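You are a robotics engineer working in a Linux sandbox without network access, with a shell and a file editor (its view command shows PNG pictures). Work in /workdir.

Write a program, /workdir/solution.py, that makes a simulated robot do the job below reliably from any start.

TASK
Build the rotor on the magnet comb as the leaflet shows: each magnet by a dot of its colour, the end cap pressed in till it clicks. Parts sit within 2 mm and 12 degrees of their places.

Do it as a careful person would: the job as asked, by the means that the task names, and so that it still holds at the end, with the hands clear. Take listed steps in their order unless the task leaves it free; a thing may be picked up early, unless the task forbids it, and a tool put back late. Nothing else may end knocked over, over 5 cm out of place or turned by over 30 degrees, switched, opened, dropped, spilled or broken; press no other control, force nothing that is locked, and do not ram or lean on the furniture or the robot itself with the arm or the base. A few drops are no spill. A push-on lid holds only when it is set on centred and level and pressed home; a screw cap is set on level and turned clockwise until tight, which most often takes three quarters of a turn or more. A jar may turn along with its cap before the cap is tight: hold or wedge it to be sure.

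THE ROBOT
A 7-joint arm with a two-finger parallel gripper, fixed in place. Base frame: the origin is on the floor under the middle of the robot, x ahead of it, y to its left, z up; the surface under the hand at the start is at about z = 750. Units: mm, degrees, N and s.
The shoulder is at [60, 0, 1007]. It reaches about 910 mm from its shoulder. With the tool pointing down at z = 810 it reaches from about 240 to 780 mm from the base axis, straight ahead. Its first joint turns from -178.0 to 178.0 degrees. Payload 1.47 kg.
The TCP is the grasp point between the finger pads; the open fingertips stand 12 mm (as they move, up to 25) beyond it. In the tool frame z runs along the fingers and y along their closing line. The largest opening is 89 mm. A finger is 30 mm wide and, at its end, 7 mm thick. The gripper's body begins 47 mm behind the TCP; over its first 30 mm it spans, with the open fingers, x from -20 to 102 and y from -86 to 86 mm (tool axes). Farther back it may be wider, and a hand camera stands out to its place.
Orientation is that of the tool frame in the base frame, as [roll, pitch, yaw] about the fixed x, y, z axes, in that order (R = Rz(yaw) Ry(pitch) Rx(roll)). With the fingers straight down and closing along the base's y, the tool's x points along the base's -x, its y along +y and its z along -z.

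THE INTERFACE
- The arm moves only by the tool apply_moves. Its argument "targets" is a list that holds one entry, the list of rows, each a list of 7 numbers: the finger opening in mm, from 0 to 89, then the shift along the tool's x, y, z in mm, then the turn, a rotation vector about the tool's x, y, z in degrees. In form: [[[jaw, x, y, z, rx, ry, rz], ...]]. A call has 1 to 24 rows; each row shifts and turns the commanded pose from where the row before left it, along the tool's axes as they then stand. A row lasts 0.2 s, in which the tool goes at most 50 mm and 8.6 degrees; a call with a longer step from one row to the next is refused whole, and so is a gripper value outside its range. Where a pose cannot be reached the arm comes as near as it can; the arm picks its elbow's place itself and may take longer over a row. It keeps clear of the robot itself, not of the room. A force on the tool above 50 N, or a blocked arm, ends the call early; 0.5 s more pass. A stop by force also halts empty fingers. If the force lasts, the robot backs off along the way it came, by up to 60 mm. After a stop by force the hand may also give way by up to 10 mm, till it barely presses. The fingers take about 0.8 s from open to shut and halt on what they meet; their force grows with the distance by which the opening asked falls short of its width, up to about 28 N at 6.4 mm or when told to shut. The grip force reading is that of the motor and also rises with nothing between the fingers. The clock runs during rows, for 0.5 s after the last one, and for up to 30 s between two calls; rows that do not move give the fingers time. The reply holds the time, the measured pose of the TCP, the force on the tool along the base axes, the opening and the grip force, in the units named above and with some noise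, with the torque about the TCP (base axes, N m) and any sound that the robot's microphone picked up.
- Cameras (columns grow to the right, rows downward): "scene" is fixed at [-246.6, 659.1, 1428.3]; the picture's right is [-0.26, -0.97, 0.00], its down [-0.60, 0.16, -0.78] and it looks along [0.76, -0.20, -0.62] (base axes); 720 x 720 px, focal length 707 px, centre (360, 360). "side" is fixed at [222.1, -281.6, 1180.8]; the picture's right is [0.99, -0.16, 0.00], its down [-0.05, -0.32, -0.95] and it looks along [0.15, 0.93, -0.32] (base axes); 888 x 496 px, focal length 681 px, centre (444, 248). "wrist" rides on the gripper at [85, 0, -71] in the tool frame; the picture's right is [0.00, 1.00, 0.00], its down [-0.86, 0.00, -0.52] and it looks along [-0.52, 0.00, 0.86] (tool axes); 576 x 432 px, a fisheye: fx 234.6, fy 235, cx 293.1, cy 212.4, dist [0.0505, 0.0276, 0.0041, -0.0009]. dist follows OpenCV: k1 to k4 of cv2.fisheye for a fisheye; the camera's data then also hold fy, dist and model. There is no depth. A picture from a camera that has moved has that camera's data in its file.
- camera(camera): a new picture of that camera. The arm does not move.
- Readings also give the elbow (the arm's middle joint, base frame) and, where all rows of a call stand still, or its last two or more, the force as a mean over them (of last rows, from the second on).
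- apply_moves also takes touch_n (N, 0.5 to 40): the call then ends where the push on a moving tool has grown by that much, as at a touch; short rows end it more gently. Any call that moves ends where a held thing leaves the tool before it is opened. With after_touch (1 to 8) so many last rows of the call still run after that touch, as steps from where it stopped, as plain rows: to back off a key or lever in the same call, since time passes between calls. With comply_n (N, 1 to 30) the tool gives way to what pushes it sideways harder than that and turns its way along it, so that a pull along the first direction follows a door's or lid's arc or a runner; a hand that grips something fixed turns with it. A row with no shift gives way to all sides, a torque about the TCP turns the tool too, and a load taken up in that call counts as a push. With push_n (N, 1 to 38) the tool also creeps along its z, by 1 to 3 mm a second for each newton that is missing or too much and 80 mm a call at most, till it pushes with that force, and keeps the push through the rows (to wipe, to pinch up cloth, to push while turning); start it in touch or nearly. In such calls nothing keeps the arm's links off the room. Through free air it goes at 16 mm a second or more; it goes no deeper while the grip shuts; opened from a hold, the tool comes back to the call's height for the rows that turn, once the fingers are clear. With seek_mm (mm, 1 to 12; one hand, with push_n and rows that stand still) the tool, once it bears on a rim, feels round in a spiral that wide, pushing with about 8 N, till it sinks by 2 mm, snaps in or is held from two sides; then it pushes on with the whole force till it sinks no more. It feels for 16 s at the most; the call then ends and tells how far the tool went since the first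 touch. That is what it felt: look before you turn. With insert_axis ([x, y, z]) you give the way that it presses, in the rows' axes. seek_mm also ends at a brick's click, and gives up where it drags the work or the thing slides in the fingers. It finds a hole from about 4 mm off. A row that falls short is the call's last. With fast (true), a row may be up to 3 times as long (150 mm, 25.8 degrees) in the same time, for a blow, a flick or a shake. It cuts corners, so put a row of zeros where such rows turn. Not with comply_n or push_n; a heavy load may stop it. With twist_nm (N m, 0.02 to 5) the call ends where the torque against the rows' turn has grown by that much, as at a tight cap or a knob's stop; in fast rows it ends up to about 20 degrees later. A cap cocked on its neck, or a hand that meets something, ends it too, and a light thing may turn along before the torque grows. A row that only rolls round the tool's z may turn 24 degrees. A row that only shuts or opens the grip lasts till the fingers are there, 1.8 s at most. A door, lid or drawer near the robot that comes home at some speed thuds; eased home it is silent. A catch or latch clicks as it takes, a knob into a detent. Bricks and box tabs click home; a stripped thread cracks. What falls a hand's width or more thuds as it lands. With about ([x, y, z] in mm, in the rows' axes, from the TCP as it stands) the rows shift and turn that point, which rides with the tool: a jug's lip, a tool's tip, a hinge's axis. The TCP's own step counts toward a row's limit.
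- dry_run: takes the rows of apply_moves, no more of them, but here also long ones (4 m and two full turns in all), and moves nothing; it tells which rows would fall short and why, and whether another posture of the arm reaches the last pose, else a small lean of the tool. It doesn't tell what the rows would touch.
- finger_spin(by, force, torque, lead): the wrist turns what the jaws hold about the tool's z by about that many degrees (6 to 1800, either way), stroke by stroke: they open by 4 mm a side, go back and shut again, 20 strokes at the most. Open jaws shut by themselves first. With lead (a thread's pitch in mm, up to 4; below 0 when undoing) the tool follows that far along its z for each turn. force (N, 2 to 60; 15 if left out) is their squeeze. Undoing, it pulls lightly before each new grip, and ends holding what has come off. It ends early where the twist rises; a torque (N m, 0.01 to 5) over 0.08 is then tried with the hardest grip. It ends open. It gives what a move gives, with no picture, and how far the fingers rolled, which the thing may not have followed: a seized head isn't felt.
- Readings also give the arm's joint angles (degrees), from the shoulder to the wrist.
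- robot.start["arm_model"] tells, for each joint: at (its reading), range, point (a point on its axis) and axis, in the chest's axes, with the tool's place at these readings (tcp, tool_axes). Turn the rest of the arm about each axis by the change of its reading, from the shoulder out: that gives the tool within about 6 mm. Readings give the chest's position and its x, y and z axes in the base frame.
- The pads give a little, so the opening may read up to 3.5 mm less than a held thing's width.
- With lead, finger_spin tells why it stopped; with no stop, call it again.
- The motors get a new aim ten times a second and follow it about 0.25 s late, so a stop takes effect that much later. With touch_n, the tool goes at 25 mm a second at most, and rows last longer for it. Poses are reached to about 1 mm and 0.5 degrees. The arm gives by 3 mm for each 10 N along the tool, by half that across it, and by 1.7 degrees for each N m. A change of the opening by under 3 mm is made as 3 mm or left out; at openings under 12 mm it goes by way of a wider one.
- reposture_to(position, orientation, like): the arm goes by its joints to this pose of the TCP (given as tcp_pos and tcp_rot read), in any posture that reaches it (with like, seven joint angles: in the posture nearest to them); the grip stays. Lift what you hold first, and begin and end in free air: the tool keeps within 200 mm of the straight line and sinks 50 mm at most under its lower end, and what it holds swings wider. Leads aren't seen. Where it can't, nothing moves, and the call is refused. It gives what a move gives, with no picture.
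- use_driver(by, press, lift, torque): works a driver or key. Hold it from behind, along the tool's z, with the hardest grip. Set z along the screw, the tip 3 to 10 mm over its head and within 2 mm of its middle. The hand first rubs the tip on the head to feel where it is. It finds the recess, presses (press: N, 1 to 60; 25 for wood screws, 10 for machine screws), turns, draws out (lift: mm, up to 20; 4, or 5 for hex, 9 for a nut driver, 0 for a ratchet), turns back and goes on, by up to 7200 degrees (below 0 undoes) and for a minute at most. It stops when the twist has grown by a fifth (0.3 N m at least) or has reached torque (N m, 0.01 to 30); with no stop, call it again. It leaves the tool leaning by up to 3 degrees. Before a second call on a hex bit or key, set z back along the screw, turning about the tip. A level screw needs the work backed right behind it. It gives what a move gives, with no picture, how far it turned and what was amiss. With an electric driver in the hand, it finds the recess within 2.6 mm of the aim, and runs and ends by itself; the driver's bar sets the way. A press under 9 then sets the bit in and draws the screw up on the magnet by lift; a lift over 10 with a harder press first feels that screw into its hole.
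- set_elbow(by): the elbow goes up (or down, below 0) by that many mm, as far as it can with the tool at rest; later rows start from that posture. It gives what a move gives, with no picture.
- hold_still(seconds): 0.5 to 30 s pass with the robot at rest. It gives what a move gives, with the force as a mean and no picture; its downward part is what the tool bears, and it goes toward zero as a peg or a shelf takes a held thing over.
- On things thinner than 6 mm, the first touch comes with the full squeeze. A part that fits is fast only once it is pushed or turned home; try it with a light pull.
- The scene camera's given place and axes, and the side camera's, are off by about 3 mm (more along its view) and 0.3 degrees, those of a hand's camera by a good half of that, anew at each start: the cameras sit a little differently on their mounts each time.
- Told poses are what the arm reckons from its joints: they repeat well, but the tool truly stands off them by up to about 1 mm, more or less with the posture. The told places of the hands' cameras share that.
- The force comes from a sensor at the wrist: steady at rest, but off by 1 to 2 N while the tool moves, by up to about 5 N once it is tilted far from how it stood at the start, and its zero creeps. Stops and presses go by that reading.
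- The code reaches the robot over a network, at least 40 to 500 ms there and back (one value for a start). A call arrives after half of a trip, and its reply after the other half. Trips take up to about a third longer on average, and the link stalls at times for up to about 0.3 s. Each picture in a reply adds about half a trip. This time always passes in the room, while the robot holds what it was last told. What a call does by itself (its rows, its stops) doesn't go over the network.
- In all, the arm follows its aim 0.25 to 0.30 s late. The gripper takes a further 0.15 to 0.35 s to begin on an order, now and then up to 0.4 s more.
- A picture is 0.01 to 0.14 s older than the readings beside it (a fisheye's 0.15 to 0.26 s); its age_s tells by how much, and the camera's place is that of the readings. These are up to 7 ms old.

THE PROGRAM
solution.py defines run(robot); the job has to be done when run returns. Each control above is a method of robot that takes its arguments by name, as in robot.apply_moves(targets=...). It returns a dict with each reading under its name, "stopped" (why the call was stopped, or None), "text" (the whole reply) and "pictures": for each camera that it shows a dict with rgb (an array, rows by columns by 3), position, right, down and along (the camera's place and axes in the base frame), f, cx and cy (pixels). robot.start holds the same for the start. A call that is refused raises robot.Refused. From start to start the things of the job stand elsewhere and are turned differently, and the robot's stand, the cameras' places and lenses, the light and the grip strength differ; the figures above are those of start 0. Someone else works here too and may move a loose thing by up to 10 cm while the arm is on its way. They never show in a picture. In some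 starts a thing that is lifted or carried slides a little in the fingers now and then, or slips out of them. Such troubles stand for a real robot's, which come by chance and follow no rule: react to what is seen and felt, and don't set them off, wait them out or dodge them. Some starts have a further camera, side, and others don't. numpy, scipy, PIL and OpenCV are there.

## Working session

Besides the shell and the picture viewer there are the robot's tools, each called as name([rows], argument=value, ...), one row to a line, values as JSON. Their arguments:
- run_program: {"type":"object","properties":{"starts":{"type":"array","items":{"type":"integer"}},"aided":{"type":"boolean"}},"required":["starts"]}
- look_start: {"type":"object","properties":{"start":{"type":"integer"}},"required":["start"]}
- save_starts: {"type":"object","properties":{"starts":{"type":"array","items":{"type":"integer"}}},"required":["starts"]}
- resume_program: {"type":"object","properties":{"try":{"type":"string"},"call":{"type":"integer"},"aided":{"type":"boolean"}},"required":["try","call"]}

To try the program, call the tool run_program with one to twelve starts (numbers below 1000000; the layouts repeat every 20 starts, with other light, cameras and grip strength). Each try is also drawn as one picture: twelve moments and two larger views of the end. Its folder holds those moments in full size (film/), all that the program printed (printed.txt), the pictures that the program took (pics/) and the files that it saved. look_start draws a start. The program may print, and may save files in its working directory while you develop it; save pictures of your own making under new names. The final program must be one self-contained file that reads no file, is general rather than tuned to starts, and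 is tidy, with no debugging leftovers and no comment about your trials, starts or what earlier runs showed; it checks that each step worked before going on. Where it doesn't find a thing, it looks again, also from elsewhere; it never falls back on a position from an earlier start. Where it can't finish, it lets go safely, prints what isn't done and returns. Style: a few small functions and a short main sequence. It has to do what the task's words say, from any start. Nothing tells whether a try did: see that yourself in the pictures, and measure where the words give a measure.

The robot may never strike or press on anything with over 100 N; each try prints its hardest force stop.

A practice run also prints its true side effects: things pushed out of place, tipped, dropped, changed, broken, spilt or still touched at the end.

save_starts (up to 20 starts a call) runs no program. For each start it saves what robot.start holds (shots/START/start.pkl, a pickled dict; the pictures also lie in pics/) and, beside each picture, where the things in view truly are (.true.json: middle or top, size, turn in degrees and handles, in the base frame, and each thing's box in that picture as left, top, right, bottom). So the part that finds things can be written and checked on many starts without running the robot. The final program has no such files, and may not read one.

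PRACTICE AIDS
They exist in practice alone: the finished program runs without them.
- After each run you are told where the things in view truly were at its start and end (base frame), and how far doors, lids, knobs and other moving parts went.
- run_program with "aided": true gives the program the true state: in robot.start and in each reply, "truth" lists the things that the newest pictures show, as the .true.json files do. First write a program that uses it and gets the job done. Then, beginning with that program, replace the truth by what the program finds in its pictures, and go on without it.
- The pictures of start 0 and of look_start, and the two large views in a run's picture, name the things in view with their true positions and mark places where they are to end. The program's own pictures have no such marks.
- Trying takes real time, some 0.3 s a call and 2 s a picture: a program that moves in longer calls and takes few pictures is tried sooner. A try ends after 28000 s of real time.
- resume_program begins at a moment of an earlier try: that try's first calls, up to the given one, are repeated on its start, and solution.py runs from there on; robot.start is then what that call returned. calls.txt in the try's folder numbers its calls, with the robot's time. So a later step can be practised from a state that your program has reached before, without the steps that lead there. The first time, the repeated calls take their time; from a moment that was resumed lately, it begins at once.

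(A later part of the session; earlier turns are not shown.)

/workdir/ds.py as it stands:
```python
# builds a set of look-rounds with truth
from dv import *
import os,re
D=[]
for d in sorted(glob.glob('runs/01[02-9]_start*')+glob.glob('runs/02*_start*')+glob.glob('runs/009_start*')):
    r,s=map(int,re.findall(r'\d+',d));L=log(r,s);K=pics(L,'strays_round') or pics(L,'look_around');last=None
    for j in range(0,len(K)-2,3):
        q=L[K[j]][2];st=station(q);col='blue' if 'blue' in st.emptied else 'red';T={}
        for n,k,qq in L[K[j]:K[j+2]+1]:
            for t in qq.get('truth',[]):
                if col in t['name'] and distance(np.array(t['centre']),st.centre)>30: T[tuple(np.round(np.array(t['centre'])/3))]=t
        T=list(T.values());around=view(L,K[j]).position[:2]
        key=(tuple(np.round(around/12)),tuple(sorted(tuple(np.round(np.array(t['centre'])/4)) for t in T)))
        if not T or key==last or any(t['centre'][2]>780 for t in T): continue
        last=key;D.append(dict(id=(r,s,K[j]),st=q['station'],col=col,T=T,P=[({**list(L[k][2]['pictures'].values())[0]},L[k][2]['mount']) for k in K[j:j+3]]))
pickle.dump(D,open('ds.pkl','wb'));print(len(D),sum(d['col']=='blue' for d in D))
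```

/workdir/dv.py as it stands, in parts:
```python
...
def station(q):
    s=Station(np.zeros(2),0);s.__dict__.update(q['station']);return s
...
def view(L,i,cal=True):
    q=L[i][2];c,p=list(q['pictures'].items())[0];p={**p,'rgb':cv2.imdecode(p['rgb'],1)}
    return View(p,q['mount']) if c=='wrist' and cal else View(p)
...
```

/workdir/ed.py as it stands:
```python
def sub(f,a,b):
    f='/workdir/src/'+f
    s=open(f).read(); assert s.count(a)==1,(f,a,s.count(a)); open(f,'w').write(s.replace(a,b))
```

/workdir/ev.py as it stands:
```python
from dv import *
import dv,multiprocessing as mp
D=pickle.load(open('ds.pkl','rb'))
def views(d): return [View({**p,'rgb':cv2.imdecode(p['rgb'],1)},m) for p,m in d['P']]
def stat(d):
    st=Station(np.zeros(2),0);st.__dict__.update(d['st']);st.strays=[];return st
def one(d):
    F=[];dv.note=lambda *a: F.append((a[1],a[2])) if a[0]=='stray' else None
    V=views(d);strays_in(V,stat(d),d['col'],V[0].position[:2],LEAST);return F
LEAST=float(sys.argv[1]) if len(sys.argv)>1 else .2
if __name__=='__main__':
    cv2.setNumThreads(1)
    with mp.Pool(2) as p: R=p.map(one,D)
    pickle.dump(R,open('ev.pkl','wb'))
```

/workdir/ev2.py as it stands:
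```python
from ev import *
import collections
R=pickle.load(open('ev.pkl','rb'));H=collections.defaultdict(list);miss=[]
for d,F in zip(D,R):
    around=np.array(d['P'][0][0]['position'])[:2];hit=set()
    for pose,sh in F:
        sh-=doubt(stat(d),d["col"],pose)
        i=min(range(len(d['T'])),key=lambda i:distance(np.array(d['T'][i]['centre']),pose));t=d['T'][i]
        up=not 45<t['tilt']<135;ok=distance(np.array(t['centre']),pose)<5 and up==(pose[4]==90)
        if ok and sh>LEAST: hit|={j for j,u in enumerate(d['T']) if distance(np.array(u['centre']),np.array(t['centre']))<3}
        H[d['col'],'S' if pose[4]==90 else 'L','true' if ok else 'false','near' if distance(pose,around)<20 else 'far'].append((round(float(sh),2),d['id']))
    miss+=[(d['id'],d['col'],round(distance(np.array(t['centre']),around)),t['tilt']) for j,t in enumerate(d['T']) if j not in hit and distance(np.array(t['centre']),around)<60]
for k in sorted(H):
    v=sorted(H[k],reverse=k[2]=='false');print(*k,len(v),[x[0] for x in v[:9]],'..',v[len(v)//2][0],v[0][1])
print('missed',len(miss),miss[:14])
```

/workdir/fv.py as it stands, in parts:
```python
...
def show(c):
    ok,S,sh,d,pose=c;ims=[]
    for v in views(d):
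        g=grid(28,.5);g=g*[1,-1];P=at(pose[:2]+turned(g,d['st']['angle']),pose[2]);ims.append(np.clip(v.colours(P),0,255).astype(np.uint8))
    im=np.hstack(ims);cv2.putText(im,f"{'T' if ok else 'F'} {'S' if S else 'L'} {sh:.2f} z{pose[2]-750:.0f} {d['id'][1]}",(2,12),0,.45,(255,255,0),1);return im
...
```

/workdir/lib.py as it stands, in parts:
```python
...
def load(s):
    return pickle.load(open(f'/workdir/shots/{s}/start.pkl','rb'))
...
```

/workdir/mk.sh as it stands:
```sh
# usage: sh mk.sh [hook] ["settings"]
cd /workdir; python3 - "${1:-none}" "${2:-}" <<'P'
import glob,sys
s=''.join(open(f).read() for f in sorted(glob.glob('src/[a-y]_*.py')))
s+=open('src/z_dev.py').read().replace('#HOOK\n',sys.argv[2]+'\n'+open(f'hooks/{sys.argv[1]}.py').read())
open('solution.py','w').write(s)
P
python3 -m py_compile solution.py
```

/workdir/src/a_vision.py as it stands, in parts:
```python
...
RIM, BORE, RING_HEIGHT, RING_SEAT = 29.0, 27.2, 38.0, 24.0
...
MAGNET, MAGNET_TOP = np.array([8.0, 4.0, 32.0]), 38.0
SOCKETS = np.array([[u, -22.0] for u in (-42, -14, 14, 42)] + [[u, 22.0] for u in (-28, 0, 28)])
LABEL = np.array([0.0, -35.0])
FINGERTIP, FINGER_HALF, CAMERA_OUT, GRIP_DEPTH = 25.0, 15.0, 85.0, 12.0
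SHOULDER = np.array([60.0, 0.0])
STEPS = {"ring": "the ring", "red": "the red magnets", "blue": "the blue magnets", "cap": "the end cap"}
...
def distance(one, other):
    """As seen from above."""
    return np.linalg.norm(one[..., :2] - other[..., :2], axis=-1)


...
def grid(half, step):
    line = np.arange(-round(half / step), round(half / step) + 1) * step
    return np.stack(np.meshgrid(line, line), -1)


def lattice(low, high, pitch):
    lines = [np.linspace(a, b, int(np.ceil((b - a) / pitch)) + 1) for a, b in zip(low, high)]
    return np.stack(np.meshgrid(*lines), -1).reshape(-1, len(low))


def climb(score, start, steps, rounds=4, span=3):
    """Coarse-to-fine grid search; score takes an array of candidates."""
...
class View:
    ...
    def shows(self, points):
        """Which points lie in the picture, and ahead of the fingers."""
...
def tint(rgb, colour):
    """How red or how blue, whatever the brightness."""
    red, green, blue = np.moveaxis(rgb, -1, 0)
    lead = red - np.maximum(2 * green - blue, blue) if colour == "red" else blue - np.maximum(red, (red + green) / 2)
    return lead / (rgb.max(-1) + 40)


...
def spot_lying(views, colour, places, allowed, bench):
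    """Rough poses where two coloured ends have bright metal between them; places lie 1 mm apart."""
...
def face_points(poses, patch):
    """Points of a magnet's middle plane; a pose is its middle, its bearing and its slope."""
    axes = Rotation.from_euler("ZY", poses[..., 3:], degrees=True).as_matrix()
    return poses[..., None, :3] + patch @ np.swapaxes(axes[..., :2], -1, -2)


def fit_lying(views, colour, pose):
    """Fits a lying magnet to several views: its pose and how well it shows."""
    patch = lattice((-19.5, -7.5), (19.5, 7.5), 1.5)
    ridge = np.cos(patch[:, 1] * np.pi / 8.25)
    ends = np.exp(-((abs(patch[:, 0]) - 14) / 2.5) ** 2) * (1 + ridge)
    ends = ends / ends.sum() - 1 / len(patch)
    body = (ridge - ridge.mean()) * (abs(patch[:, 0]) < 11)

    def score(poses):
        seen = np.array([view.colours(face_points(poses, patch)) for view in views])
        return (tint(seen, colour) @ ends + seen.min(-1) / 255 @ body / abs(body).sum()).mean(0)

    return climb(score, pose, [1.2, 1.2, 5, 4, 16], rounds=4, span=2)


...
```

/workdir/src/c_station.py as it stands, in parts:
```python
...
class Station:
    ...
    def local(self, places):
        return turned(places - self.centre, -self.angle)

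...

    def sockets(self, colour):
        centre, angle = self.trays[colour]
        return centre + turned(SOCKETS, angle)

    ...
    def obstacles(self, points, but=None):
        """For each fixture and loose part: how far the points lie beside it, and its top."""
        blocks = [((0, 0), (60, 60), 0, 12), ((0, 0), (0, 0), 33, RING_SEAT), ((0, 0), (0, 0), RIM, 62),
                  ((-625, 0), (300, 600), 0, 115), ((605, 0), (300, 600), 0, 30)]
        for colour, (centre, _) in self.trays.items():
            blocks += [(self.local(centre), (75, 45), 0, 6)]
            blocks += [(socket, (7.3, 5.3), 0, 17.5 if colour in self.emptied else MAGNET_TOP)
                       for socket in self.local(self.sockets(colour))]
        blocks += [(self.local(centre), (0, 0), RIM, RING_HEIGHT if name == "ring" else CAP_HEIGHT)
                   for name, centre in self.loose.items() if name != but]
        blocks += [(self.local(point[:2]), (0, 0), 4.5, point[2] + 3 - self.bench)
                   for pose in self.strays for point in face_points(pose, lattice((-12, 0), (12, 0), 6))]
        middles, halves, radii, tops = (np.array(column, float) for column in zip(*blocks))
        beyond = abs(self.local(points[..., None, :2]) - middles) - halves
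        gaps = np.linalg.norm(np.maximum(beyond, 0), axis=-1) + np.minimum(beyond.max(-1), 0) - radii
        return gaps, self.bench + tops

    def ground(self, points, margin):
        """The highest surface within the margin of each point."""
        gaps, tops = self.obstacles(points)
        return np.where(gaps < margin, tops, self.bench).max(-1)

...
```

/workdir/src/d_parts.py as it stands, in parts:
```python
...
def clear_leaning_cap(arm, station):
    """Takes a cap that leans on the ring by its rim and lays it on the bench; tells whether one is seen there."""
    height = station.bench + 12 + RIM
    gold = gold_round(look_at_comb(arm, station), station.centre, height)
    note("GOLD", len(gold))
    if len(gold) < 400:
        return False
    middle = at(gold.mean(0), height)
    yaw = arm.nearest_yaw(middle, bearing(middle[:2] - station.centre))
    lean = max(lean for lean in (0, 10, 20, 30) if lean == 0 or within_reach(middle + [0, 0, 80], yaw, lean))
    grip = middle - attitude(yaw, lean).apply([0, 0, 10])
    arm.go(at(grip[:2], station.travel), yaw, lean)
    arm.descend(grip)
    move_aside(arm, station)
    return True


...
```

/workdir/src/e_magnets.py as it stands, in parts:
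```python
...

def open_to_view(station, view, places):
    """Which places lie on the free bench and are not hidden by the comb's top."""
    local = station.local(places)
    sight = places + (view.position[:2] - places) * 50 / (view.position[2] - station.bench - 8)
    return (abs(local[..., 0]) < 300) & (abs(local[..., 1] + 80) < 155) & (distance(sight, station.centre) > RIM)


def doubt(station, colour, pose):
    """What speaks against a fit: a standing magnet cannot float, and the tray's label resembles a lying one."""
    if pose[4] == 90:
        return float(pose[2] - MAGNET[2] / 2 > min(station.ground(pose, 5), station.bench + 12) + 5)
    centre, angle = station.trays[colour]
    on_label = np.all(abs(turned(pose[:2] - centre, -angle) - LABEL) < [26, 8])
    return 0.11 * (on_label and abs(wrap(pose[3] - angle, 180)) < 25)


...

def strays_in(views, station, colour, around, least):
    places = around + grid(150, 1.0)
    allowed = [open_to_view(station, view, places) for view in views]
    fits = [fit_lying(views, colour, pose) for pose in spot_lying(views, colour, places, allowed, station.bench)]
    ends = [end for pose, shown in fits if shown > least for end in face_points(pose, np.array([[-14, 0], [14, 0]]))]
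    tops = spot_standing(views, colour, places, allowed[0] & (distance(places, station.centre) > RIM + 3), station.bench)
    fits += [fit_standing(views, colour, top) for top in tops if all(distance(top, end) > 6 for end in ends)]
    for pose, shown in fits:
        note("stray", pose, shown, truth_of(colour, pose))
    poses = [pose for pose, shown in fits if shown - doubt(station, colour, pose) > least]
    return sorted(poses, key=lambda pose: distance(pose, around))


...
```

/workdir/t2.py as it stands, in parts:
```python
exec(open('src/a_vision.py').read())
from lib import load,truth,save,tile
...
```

```bash
cd /workdir; cp ds.pkl ds_old.pkl; cat > /tmp/e.py <<'P'
import sys; sys.path.insert(0,'/workdir')
from ed import sub
sub('a_vision.py','''def fit_lying(views, colour, pose):
    """Fits a lying magnet to several views: its pose and how well it shows."""
''','''def fit_lying(views, colour, pose, on_white):
    """Fits a lying magnet to the views: its pose and how well it shows.

    On the comb's white plate it is taken to lie level, and only its ends show."""
''')
sub('a_vision.py','''        return (tint(seen, colour) @ ends + seen.min(-1) / 255 @ body / abs(body).sum()).mean(0)

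    return climb(score, pose, [1.2, 1.2, 5, 4, 16], rounds=4, span=2)
''','''        metal = PLATE_BONUS if on_white else seen.min(-1) / 255 @ body / abs(body).sum()
        return (tint(seen, colour) @ ends + metal).mean(0)

    return climb(score, pose, [2, 2, 0, 4, 0] if on_white else [1.2, 1.2, 5, 4, 16], rounds=4, span=2)
''')
sub('a_vision.py','LABEL = np.array([0.0, -35.0])\n','LABEL = np.array([0.0, -35.0])\nPLATE, PLATE_TOP, PLATE_BONUS = 60.0, 12.0, 0.1\n')
sub('c_station.py','((0, 0), (60, 60), 0, 12)','((0, 0), (PLATE, PLATE), 0, PLATE_TOP)')
sub('c_station.py','''    def sockets(self, colour):''','''    def on_plate(self, point):
        return abs(self.local(point[:2])).max() < PLATE

    def sockets(self, colour):''')
sub('d_parts.py','station.bench + 12 + RIM','station.bench + PLATE_TOP + RIM')
sub('e_magnets.py','''    """What speaks against a fit: a standing magnet cannot float, and the tray's label resembles a lying one."""
    if pose[4] == 90:
        return float(pose[2] - MAGNET[2] / 2 > min(station.ground(pose, 5), station.bench + 12) + 5)
''','''    """What speaks against a fit: a standing magnet neither floats nor sinks, and a label resembles a lying one."""
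    if pose[4] == 90:
        foot, support = np.array([pose[2] - MAGNET[2] / 2, station.ground(pose, 5)]) - station.bench
        return float(not PLATE_TOP * station.on_plate(pose) - 7 < foot < min(support, PLATE_TOP) + 5)
''')
sub('e_magnets.py','''def strays_in(views, station, colour, around, least):
    places = around + grid(150, 1.0)
    allowed = [open_to_view(station, view, places) for view in views]
    fits = [fit_lying(views, colour, pose) for pose in spot_lying(views, colour, places, allowed, station.bench)]
''','''def fit_stray(views, station, colour, pose):
    """Fits a lying magnet to those views in which the comb does not hide it."""
    on_white = station.on_plate(pose)
    if on_white:
        pose = np.array([*pose[:2], station.bench + PLATE_TOP + 3, *pose[3:]])
    line = face_points(pose, lattice((-18, 0), (18, 0), 9))[:, :2]
    unhidden = [view for view in views if open_to_view(station, view, line).all()]
    return fit_lying(unhidden or views[:1], colour, pose, on_white)


def strays_in(views, station, colour, around, least):
    places = around + grid(150, 1.0)
    allowed = [open_to_view(station, view, places) for view in views]
    spotted = spot_lying(views, colour, places, allowed, station.bench)
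    fits = [fit_stray(views, station, colour, pose) for pose in spotted]
''')
P
python3 /tmp/e.py; sed -i "s#^for d in sorted(.*#for d in sorted(glob.glob('runs/027_start*')):#; s#if not T or key==last or any(t\['centre'\]\[2\]>780 for t in T): continue#if not T or key==last or distance(around,st.centre)>130: continue#; s#distance(np.array(t\['centre'\]),st.centre)>30#distance(np.array(t['centre']),st.centre)>30 and t['centre'][2]<785#" ds.py; python3 ds.py; time python3 ev.py; python3 ev2.py
```

```text
46 16
blue L false far 2 [0.14, 0.11] .. 0.11 (27, 17, 749)
blue L false near 2 [0.17, 0.15] .. 0.15 (27, 5, 368)
blue L true far 13 [0.21, 0.21, 0.21, 0.21, 0.25, 0.27, 0.3, 0.31, 0.31] .. 0.3 (27, 17, 725)
blue L true near 7 [0.22, 0.28, 0.28, 0.29, 0.3, 0.3, 0.44] .. 0.29 (27, 17, 779)
blue S false far 1 [-0.82] .. -0.82 (27, 17, 767)
blue S true far 3 [0.26, 0.26, 0.27] .. 0.26 (27, 4, 488)
blue S true near 4 [0.24, 0.25, 0.26, 0.26] .. 0.26 (27, 4, 503)
red L false far 5 [0.23, 0.18, 0.17, 0.15, 0.14] .. 0.17 (27, 2, 153)
red L false near 1 [0.17] .. 0.17 (27, 2, 153)
red L true far 13 [0.21, 0.22, 0.22, 0.23, 0.24, 0.24, 0.25, 0.25, 0.31] .. 0.25 (27, 17, 333)
red L true near 18 [0.22, 0.22, 0.23, 0.23, 0.23, 0.23, 0.23, 0.23, 0.23] .. 0.23 (27, 17, 321)
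red S true far 2 [0.34, 0.4] .. 0.4 (27, 5, 153)
red S true near 1 [0.33] .. 0.33 (27, 5, 240)
missed 0 []
real	1m10.929s
user	2m7.973s
sys	0m5.588s
```

```bash
cd /workdir; cat > /tmp/e.py <<'P'
import sys; sys.path.insert(0,'/workdir')
from ed import sub
sub('e_magnets.py','''def open_to_view(station, view, places):
    """Which places lie on the free bench and are not hidden by the comb's top."""
    local = station.local(places)
    sight = places + (view.position[:2] - places) * 50 / (view.position[2] - station.bench - 8)
    return (abs(local[..., 0]) < 300) & (abs(local[..., 1] + 80) < 155) & (distance(sight, station.centre) > RIM)
''','''def open_to_view(station, view, places):
    """Which places near the bench top are not hidden by the comb's top."""
    sight = places + (view.position[:2] - places) * 50 / (view.position[2] - station.bench - 8)
    return distance(sight, station.centre) > RIM
''')
sub('e_magnets.py','''    allowed = [open_to_view(station, view, places) for view in views]
''','''    free_bench = np.all(abs(station.local(places) + [0, 80]) < [300, 155], -1)
    allowed = [free_bench & open_to_view(station, view, places) for view in views]
''')
P
python3 /tmp/e.py; cat > /tmp/b.py <<'P'
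import sys; sys.path.insert(0,'/workdir')
sys.argv=sys.argv[:1]
from ev import *
R=pickle.load(open('ev.pkl','rb'))
for d,F in zip(D,R):
    s=stat(d)
    for pose,sh in F:
        t=min(d['T'],key=lambda t:distance(np.array(t['centre']),pose)); e=distance(np.array(t['centre']),pose)
        up=not 45<t['tilt']<135
        if (e>2.5 or up!=(pose[4]==90)) and sh-doubt(s,d['col'],pose)>0.1: print(d['id'],s.local(pose[:2]).round(),pose[2:].round(),round(sh,2),'true',s.local(np.array(t['centre'][:2])).round(),t['centre'][2],t['tilt'])
P
python3 /tmp/b.py
```

```text
(27, 17, 333) [-24. -38.] [764. 108.   0.] 0.21 true [-24. -35.] 766.0 90
(27, 17, 462) [-24. -38.] [764. 108.   0.] 0.22 true [-24. -35.] 766.0 90
(27, 17, 556) [-36. -93.] [754.  77.   6.] 0.14 true [ 25. -38.] 764.0 90
(27, 17, 749) [ 185. -124.] [758. 125. -14.] 0.25 true [ 41. -38.] 766.0 90
(27, 2, 153) [-88. -39.] [752. 147.  -3.] 0.5 true [-89. -36.] 752.0 90
(27, 2, 153) [-69. -50.] [753.  68.   5.] 0.23 true [-77. -62.] 752.0 90
(27, 2, 153) [-83. -49.] [756.  17.   5.] 0.17 true [-77. -62.] 752.0 90
(27, 2, 227) [-76. -65.] [751. 140.  -5.] 0.5 true [-77. -62.] 752.0 90
(27, 2, 392) [109.  -3.] [752.  78.  -4.] 0.44 true [109.  -0.] 752.0 90
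(27, 2, 392) [ 53. -48.] [764.  77.   0.] 0.27 true [ 53. -45.] 764.0 90
(27, 2, 392) [ 159. -121.] [762. 137.   0.] 0.22 true [ 92. -22.] 752.0 90
(27, 4, 200) [-156. -123.] [759. 125. -13.] 0.28 true [ -60. -185.] 766.0 0
(27, 4, 200) [-185. -122.] [759. 145.  19.] 0.26 true [-88. -30.] 754.0 90
(27, 4, 323) [-156. -123.] [759. 127. -10.] 0.29 true [-80.  -2.] 752.0 90
(27, 5, 368) [ 55. -31.] [765.  96.   0.] 0.17 true [ 46. -24.] 778.0 1
(27, 5, 368) [ 50. -35.] [765. 113.   0.] 0.15 true [ 46. -24.] 778.0 1
```

```bash
cd /workdir; sed -i 's/PLATE_BONUS = 60.0, 12.0, 0.1$/PLATE_BONUS = 60.0, 12.0, 0.11/' src/a_vision.py; grep -n "PLATE_BONUS =" src/a_vision.py; cp ds.pkl ds_027.pkl; cp ds_old.pkl ds.pkl; sh mk.sh near "SEED=5;PROB=0.6;NEAR=32;FAR=56;DROPS={'red':2,'blue':2}"; time python3 ev.py; python3 ev2.py
```

```text
18:PLATE, PLATE_TOP, PLATE_BONUS = 60.0, 12.0, 0.11
blue L false far 33 [0.2, 0.18, 0.17, 0.17, 0.17, 0.16, 0.16, 0.16, 0.16] .. 0.13 (14, 16, 553)
blue L false near 6 [0.18, 0.15, 0.15, 0.14, 0.12, 0.12] .. 0.14 (14, 16, 547)
blue L true far 56 [0.26, 0.3, 0.31, 0.31, 0.32, 0.32, 0.32, 0.32, 0.33] .. 0.41 (14, 6, 442)
blue L true near 39 [0.28, 0.29, 0.29, 0.29, 0.3, 0.3, 0.3, 0.3, 0.3] .. 0.42 (14, 6, 412)
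blue S false far 9 [0.21, 0.21, 0.18, 0.18, -0.8, -0.8, -0.81, -0.81, -0.82] .. -0.8 (14, 13, 473)
blue S true far 66 [0.15, 0.16, 0.16, 0.16, 0.16, 0.16, 0.16, 0.17, 0.18] .. 0.22 (14, 16, 292)
blue S true near 19 [0.24, 0.24, 0.24, 0.25, 0.25, 0.25, 0.25, 0.26, 0.26] .. 0.26 (14, 8, 487)
red L false far 9 [0.23, 0.21, 0.21, 0.18, 0.17, 0.16, 0.15, 0.15, 0.02] .. 0.17 (12, 17, 147)
red L false near 2 [0.26, 0.2] .. 0.2 (12, 17, 314)
red L true far 77 [0.34, 0.34, 0.36, 0.36, 0.37, 0.37, 0.38, 0.38, 0.38] .. 0.49 (13, 19, 152)
red L true near 45 [0.35, 0.35, 0.36, 0.36, 0.37, 0.37, 0.38, 0.38, 0.38] .. 0.52 (10, 16, 254)
red S false far 9 [-0.76, -0.76, -0.78, -0.79, -0.8, -0.8, -0.81, -0.81, -0.82] .. -0.8 (12, 15, 170)
red S false near 2 [-0.83, -0.83] .. -0.83 (13, 0, 311)
red S true far 35 [0.19, 0.2, 0.21, 0.21, 0.22, 0.22, 0.23, 0.23, 0.25] .. 0.35 (10, 16, 285)
red S true near 22 [0.33, 0.33, 0.35, 0.37, 0.38, 0.38, 0.39, 0.39, 0.4] .. 0.4 (12, 17, 153)
missed 6 [((10, 16, 146), 'red', 26, 90), ((10, 16, 152), 'red', 7, 90), ((10, 17, 163), 'red', 16, 0), ((14, 13, 381), 'blue', 39, 180), ((14, 13, 491), 'blue', 40, 180), ((14, 13, 575), 'blue', 40, 180)]
real	7m34.304s
user	13m43.437s
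sys	0m28.373s
```

```bash
cd /workdir; cat > /tmp/b.py <<'P'
import sys; sys.path.insert(0,'/workdir')
sys.argv=sys.argv[:1]
from ev import *
R=pickle.load(open('ev.pkl','rb'))
for d,F in zip(D,R):
    if d['id'] not in [(10,16,146),(10,16,152),(10,17,163),(14,13,381)]: continue
    s=stat(d); print(d['id'],[(s.local(np.array(t['centre'][:2])).round().tolist(),t['centre'][2],t['tilt']) for t in d['T']])
    for pose,sh in F: print('    ',s.local(pose[:2]).round(),pose[2:].round(),round(sh,2),doubt(s,d['col'],pose))
P
python3 /tmp/b.py
```

```text
(10, 16, 146) [([-144.0, -87.0], 760.0, 90), ([-109.0, -94.0], 772.0, 0), ([-144.0, -38.0], 756.0, 102), ([-143.0, -93.0], 764.0, 112)]
     [-142.  -93.] [765.  43. -21.] 0.52 0.0
     [-143.  -38.] [755.  30.  16.] 0.45 0.0
     [-108.  -93.] [773. 189.  90.] 0.34 0.0
(10, 16, 152) [([-144.0, -87.0], 760.0, 90), ([-109.0, -94.0], 772.0, 0), ([-144.0, -38.0], 756.0, 102), ([-143.0, -93.0], 764.0, 112)]
     [-142.  -93.] [765.  44. -21.] 0.54 0.0
     [-143.  -38.] [755.  31.  15.] 0.43 0.0
     [-108.  -93.] [773. 193.  90.] 0.35 0.0
(10, 17, 163) [([-213.0, -96.0], 760.0, 90), ([31.0, -176.0], 752.0, 90), ([14.0, -179.0], 766.0, 0), ([-128.0, -24.0], 752.0, 90)]
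     [  32. -178.] [752. 125.  -3.] 0.52 0.0
(14, 13, 381) [([86.0, -83.0], 756.0, 103), ([182.0, -104.0], 772.0, 180)]
     [ 86. -84.] [756.  63.  14.] 0.5 0.0
     [ 184. -123.] [762.  77. -22.] 0.27 0.11
```

run_program(starts=[17,9,11], aided=true)

```text
start 17: the program ran to its end; ended at 970 s after 523 calls; force stops 0; side effects: none; picture: runs/028_start17/film.png
truly, at the start (base frame, mm): steel rotor ring middle [302.0, 613.0, 769.0], turned -132.0 degrees; red magnet blank middle [195.0, 552.0, 772.0], turned -45.0 degrees; red magnet blank middle [215.0, 532.0, 772.0], turned -45.0 degrees; red magnet blank middle [235.0, 512.0, 772.0], turned -45.0 degrees; red magnet blank middle [254.0, 492.0, 772.0], turned -45.0 degrees; red magnet blank middle [236.0, 573.0, 772.0], turned -45.0 degrees; red magnet blank middle [256.0, 553.0, 772.0], turned -45.0 degrees; red magnet blank middle [276.0, 533.0, 772.0], turned -45.0 degrees; blue magnet blank middle [435.0, 311.0, 772.0], turned -45.0 degrees; blue magnet blank middle [455.0, 292.0, 772.0], turned -45.0 degrees; blue magnet blank middle [475.0, 272.0, 772.0], turned -45.0 degrees; blue magnet blank middle [495.0, 252.0, 772.0], turned -45.0 degrees; blue magnet blank middle [476.0, 333.0, 772.0], turned -45.0 degrees; blue magnet blank middle [496.0, 313.0, 772.0], turned -45.0 degrees; blue magnet blank middle [516.0, 293.0, 772.0], turned -45.0 degrees; spoked end cap middle [345.0, 440.0, 761.0], turned -172.0 degrees
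truly, at the end (base frame, mm): steel rotor ring middle [424.0, 481.0, 793.0], turned -147.0 degrees; red magnet blank middle [444.0, 468.0, 790.0], turned 58.0 degrees; red magnet blank middle [427.0, 457.0, 790.0], turned 7.0 degrees; red magnet blank middle [446.0, 489.0, 790.0], turned -71.0 degrees; red magnet blank middle [432.0, 504.0, 790.0], turned -20.0 degrees; red magnet blank middle [411.0, 501.0, 790.0], turned 32.0 degrees; red magnet blank middle [400.0, 483.0, 790.0], turned -96.0 degrees; red magnet blank middle [407.0, 464.0, 790.0], turned -45.0 degrees; blue magnet blank middle [437.0, 461.0, 790.0], turned 32.0 degrees; blue magnet blank middle [441.0, 498.0, 790.0], turned -44.0 degrees; blue magnet blank middle [421.0, 505.0, 790.0], turned 7.0 degrees; blue magnet blank middle [448.0, 479.0, 790.0], turned 82.0 degrees; blue magnet blank middle [404.0, 494.0, 790.0], turned 58.0 degrees; blue magnet blank middle [402.0, 473.0, 790.0], turned -74.0 degrees; blue magnet blank middle [416.0, 458.0, 790.0], turned -19.0 degrees; spoked end cap middle [345.0, 440.0, 761.0], turned -172.0 degrees
[63] DROPPED 37.75 [([-40.0, -32.0], 764.0, 90)]
[77] DROPPED 46.92 [([-40.0, -32.0], 764.0, 90), ([-99.0, 9.0], 754.0, 90)]
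[324] DROPPED 41.78 [([83.0, -15.0], 752.0, 90)]
[362] DROPPED 53.28 [([83.0, -15.0], 752.0, 90), ([47.0, -38.0], 778.0, 0)]
Stopped, as stress test done. Not done: the end cap.
real 878

start 9: the program ran to its end; ended at 788 s after 456 calls; force stops 0; side effects: none; picture: runs/028_start9/film.png
truly, at the start (base frame, mm): steel rotor ring middle [403.0, 243.0, 769.0], turned -71.0 degrees; red magnet blank middle [266.0, 410.0, 772.0], turned -45.0 degrees; red magnet blank middle [286.0, 390.0, 772.0], turned -45.0 degrees; red magnet blank middle [305.0, 371.0, 772.0], turned -45.0 degrees; red magnet blank middle [325.0, 351.0, 772.0], turned -45.0 degrees; red magnet blank middle [307.0, 431.0, 772.0], turned -45.0 degrees; red magnet blank middle [327.0, 412.0, 772.0], turned -45.0 degrees; red magnet blank middle [346.0, 392.0, 772.0], turned -45.0 degrees; blue magnet blank middle [506.0, 170.0, 772.0], turned -45.0 degrees; blue magnet blank middle [526.0, 150.0, 772.0], turned -45.0 degrees; blue magnet blank middle [546.0, 130.0, 772.0], turned -45.0 degrees; blue magnet blank middle [566.0, 111.0, 772.0], turned -45.0 degrees; blue magnet blank middle [547.0, 191.0, 772.0], turned -45.0 degrees; blue magnet blank middle [567.0, 171.0, 772.0], turned -45.0 degrees; blue magnet blank middle [587.0, 152.0, 772.0], turned -45.0 degrees; spoked end cap middle [624.0, 244.0, 761.0], turned 117.0 degrees
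truly, at the end (base frame, mm): steel rotor ring middle [495.0, 339.0, 793.0], turned -67.0 degrees; red magnet blank middle [518.0, 348.0, 790.0], turned -71.0 degrees; red magnet blank middle [503.0, 362.0, 790.0], turned -18.0 degrees; red magnet blank middle [482.0, 360.0, 790.0], turned 32.0 degrees; red magnet blank middle [471.0, 342.0, 790.0], turned -95.0 degrees; red magnet blank middle [498.0, 316.0, 790.0], turned -173.0 degrees; red magnet blank middle [477.0, 323.0, 790.0], turned -47.0 degrees; red magnet blank middle [515.0, 327.0, 790.0], turned 58.0 degrees; blue magnet blank middle [508.0, 320.0, 790.0], turned 32.0 degrees; blue magnet blank middle [512.0, 357.0, 790.0], turned -45.0 degrees; blue magnet blank middle [519.0, 337.0, 790.0], turned -96.0 degrees; blue magnet blank middle [492.0, 364.0, 790.0], turned 6.0 degrees; blue magnet blank middle [474.0, 352.0, 790.0], turned 58.0 degrees; blue magnet blank middle [472.0, 332.0, 790.0], turned -71.0 degrees; blue magnet blank middle [487.0, 317.0, 790.0], turned -19.0 degrees; spoked end cap middle [624.0, 244.0, 761.0], turned 117.0 degrees
[108] HEARD thud
[110] DROPPED 34.82 [([-33.0, -77.0], 752.0, 90)]
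[136] DROPPED 43.75 [([-33.0, -77.0], 752.0, 90), ([-36.0, -34.0], 778.0, 1)]
[257] DROPPED 33.39 [([96.0, 5.0], 752.0, 90)]
[283] DROPPED 53.29 [([96.0, 5.0], 752.0, 90), ([53.0, -31.0], 778.0, 0)]
Stopped, as stress test done. Not done: the end cap.
real 756

start 11: the program ran to its end; ended at 1179 s after 625 calls; force stops 0; side effects: none; picture: runs/028_start11/film.png
truly, at the start (base frame, mm): steel rotor ring middle [558.0, 484.0, 769.0], turned -161.0 degrees; red magnet blank middle [372.0, 446.0, 772.0], turned -45.0 degrees; red magnet blank middle [392.0, 426.0, 772.0], turned -45.0 degrees; red magnet blank middle [411.0, 406.0, 772.0], turned -45.0 degrees; red magnet blank middle [431.0, 386.0, 772.0], turned -45.0 degrees; red magnet blank middle [413.0, 467.0, 772.0], turned -45.0 degrees; red magnet blank middle [433.0, 447.0, 772.0], turned -45.0 degrees; red magnet blank middle [452.0, 427.0, 772.0], turned -45.0 degrees; blue magnet blank middle [612.0, 205.0, 772.0], turned -45.0 degrees; blue magnet blank middle [632.0, 186.0, 772.0], turned -45.0 degrees; blue magnet blank middle [652.0, 166.0, 772.0], turned -45.0 degrees; blue magnet blank middle [672.0, 146.0, 772.0], turned -45.0 degrees; blue magnet blank middle [653.0, 227.0, 772.0], turned -45.0 degrees; blue magnet blank middle [673.0, 207.0, 772.0], turned -45.0 degrees; blue magnet blank middle [693.0, 187.0, 772.0], turned -45.0 degrees; spoked end cap middle [712.0, 303.0, 761.0], turned -180.0 degrees
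truly, at the end (base frame, mm): steel rotor ring middle [601.0, 375.0, 793.0], turned 154.0 degrees; red magnet blank middle [624.0, 383.0, 790.0], turned -68.0 degrees; red magnet blank middle [604.0, 352.0, 790.0], turned -175.0 degrees; red magnet blank middle [621.0, 362.0, 790.0], turned -122.0 degrees; red magnet blank middle [609.0, 398.0, 790.0], turned -16.0 degrees; red magnet blank middle [589.0, 395.0, 790.0], turned 33.0 degrees; red magnet blank middle [577.0, 378.0, 790.0], turned -97.0 degrees; red magnet blank middle [584.0, 358.0, 790.0], turned -45.0 degrees; blue magnet blank middle [625.0, 372.0, 790.0], turned -94.0 degrees; blue magnet blank middle [618.0, 392.0, 790.0], turned -46.0 degrees; blue magnet blank middle [614.0, 354.0, 790.0], turned -147.0 degrees; blue magnet blank middle [598.0, 399.0, 790.0], turned 6.0 degrees; blue magnet blank middle [581.0, 388.0, 790.0], turned 60.0 degrees; blue magnet blank middle [578.0, 367.0, 790.0], turned -72.0 degrees; blue magnet blank middle [593.0, 352.0, 790.0], turned -22.0 degrees; spoked end cap middle [712.0, 303.0, 761.0], turned -180.0 degrees
[74] DROPPED 46.32 [([-93.0, -27.0], 752.0, 90)]
[88] DROPPED 45.37 [([-93.0, -27.0], 752.0, 90), ([-44.0, -39.0], 764.0, 90)]
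[190] STOP stopped in row 5: the held thing left the tool; the commande ['mount_magnets', 'recover_magnet', 'tip_over'] 6 [   6. -147.] 783.0
[230] STOP stopped in row 6: the held thing left the tool; the commande ['mount_magnets', 'insert_magnet', 'insert_magnet'] 6 [ 18. -14.] 867.0
[395] DROPPED 36.11 [([32.0, -35.0], 764.0, 90)]
[421] DROPPED 49.4 [([32.0, -35.0], 764.0, 90), ([56.0, -32.0], 778.0, 0)]
[431] STOP stopped in row 4: the held thing left the tool; the commande ['mount_magnets', 'take_magnet', 'lift'] 4 [ 213. -113.] 867.0
Stopped, as stress test done. Not done: the end cap.
real 1101
```

```bash
cd /workdir && ls && wc -l src/*.py && cat mk.sh fin.py rs.py
```

```text
__pycache__
ba1.py
ba2.py
cl.py
d3.npy
ds.pkl
ds.py
ds_027.pkl
ds_old.pkl
dv.py
ed.py
ev.pkl
ev.py
ev2.py
fin.py
fv.py
hooks
lf.py
lib.py
mk.sh
nt.sh
old
pics
pr.py
rs.py
runs
shots
sl.py
solution.py
src
st.py
start0
t1.py
t2.py
t3.py
t4.py
t5.py
v
xb.py
  402 src/a_vision.py
  177 src/b_arm.py
  142 src/c_station.py
  293 src/d_parts.py
  198 src/e_magnets.py
   36 src/f_run.py
   51 src/z_dev.py
 1299 total
# usage: sh mk.sh [hook] ["settings"]
cd /workdir; python3 - "${1:-none}" "${2:-}" <<'P'
import glob,sys
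s=''.join(open(f).read() for f in sorted(glob.glob('src/[a-y]_*.py')))
s+=open('src/z_dev.py').read().replace('#HOOK\n',sys.argv[2]+'\n'+open(f'hooks/{sys.argv[1]}.py').read())
open('solution.py','w').write(s)
P
python3 -m py_compile solution.py
"""Builds the final single file from src/ without the practice notes."""
import glob, re, ast
s = ''.join(open(f).read() for f in sorted(glob.glob('/workdir/src/[a-y]_*.py')))
s = s.replace('''    for pose, shown in fits:
        note("stray", pose, shown, truth_of(colour, pose))
''', '')
s = ''.join(l for l in s.splitlines(True) if not re.match(r'\s*note\(', l))
assert 'note(' not in s and 'truth' not in s
ast.parse(s)
open('/workdir/solution.py', 'w').write(s)
print(len(s.splitlines()), 'lines; long:', [i + 1 for i, l in enumerate(s.splitlines()) if len(l) > 120])
# usage: rs.py run start index [hook] -> builds a resume program with the station known at that log index
from dv import *
import subprocess
L=log(int(sys.argv[1]),int(sys.argv[2])); q=L[int(sys.argv[3])][2]
subprocess.run(['sh','mk.sh',(sys.argv[4:] or ['cap'])[0],'STATE='+repr(pickle.dumps((q['station'],q['mount'])))])
print('resume at call',int(sys.argv[3])+1)
```

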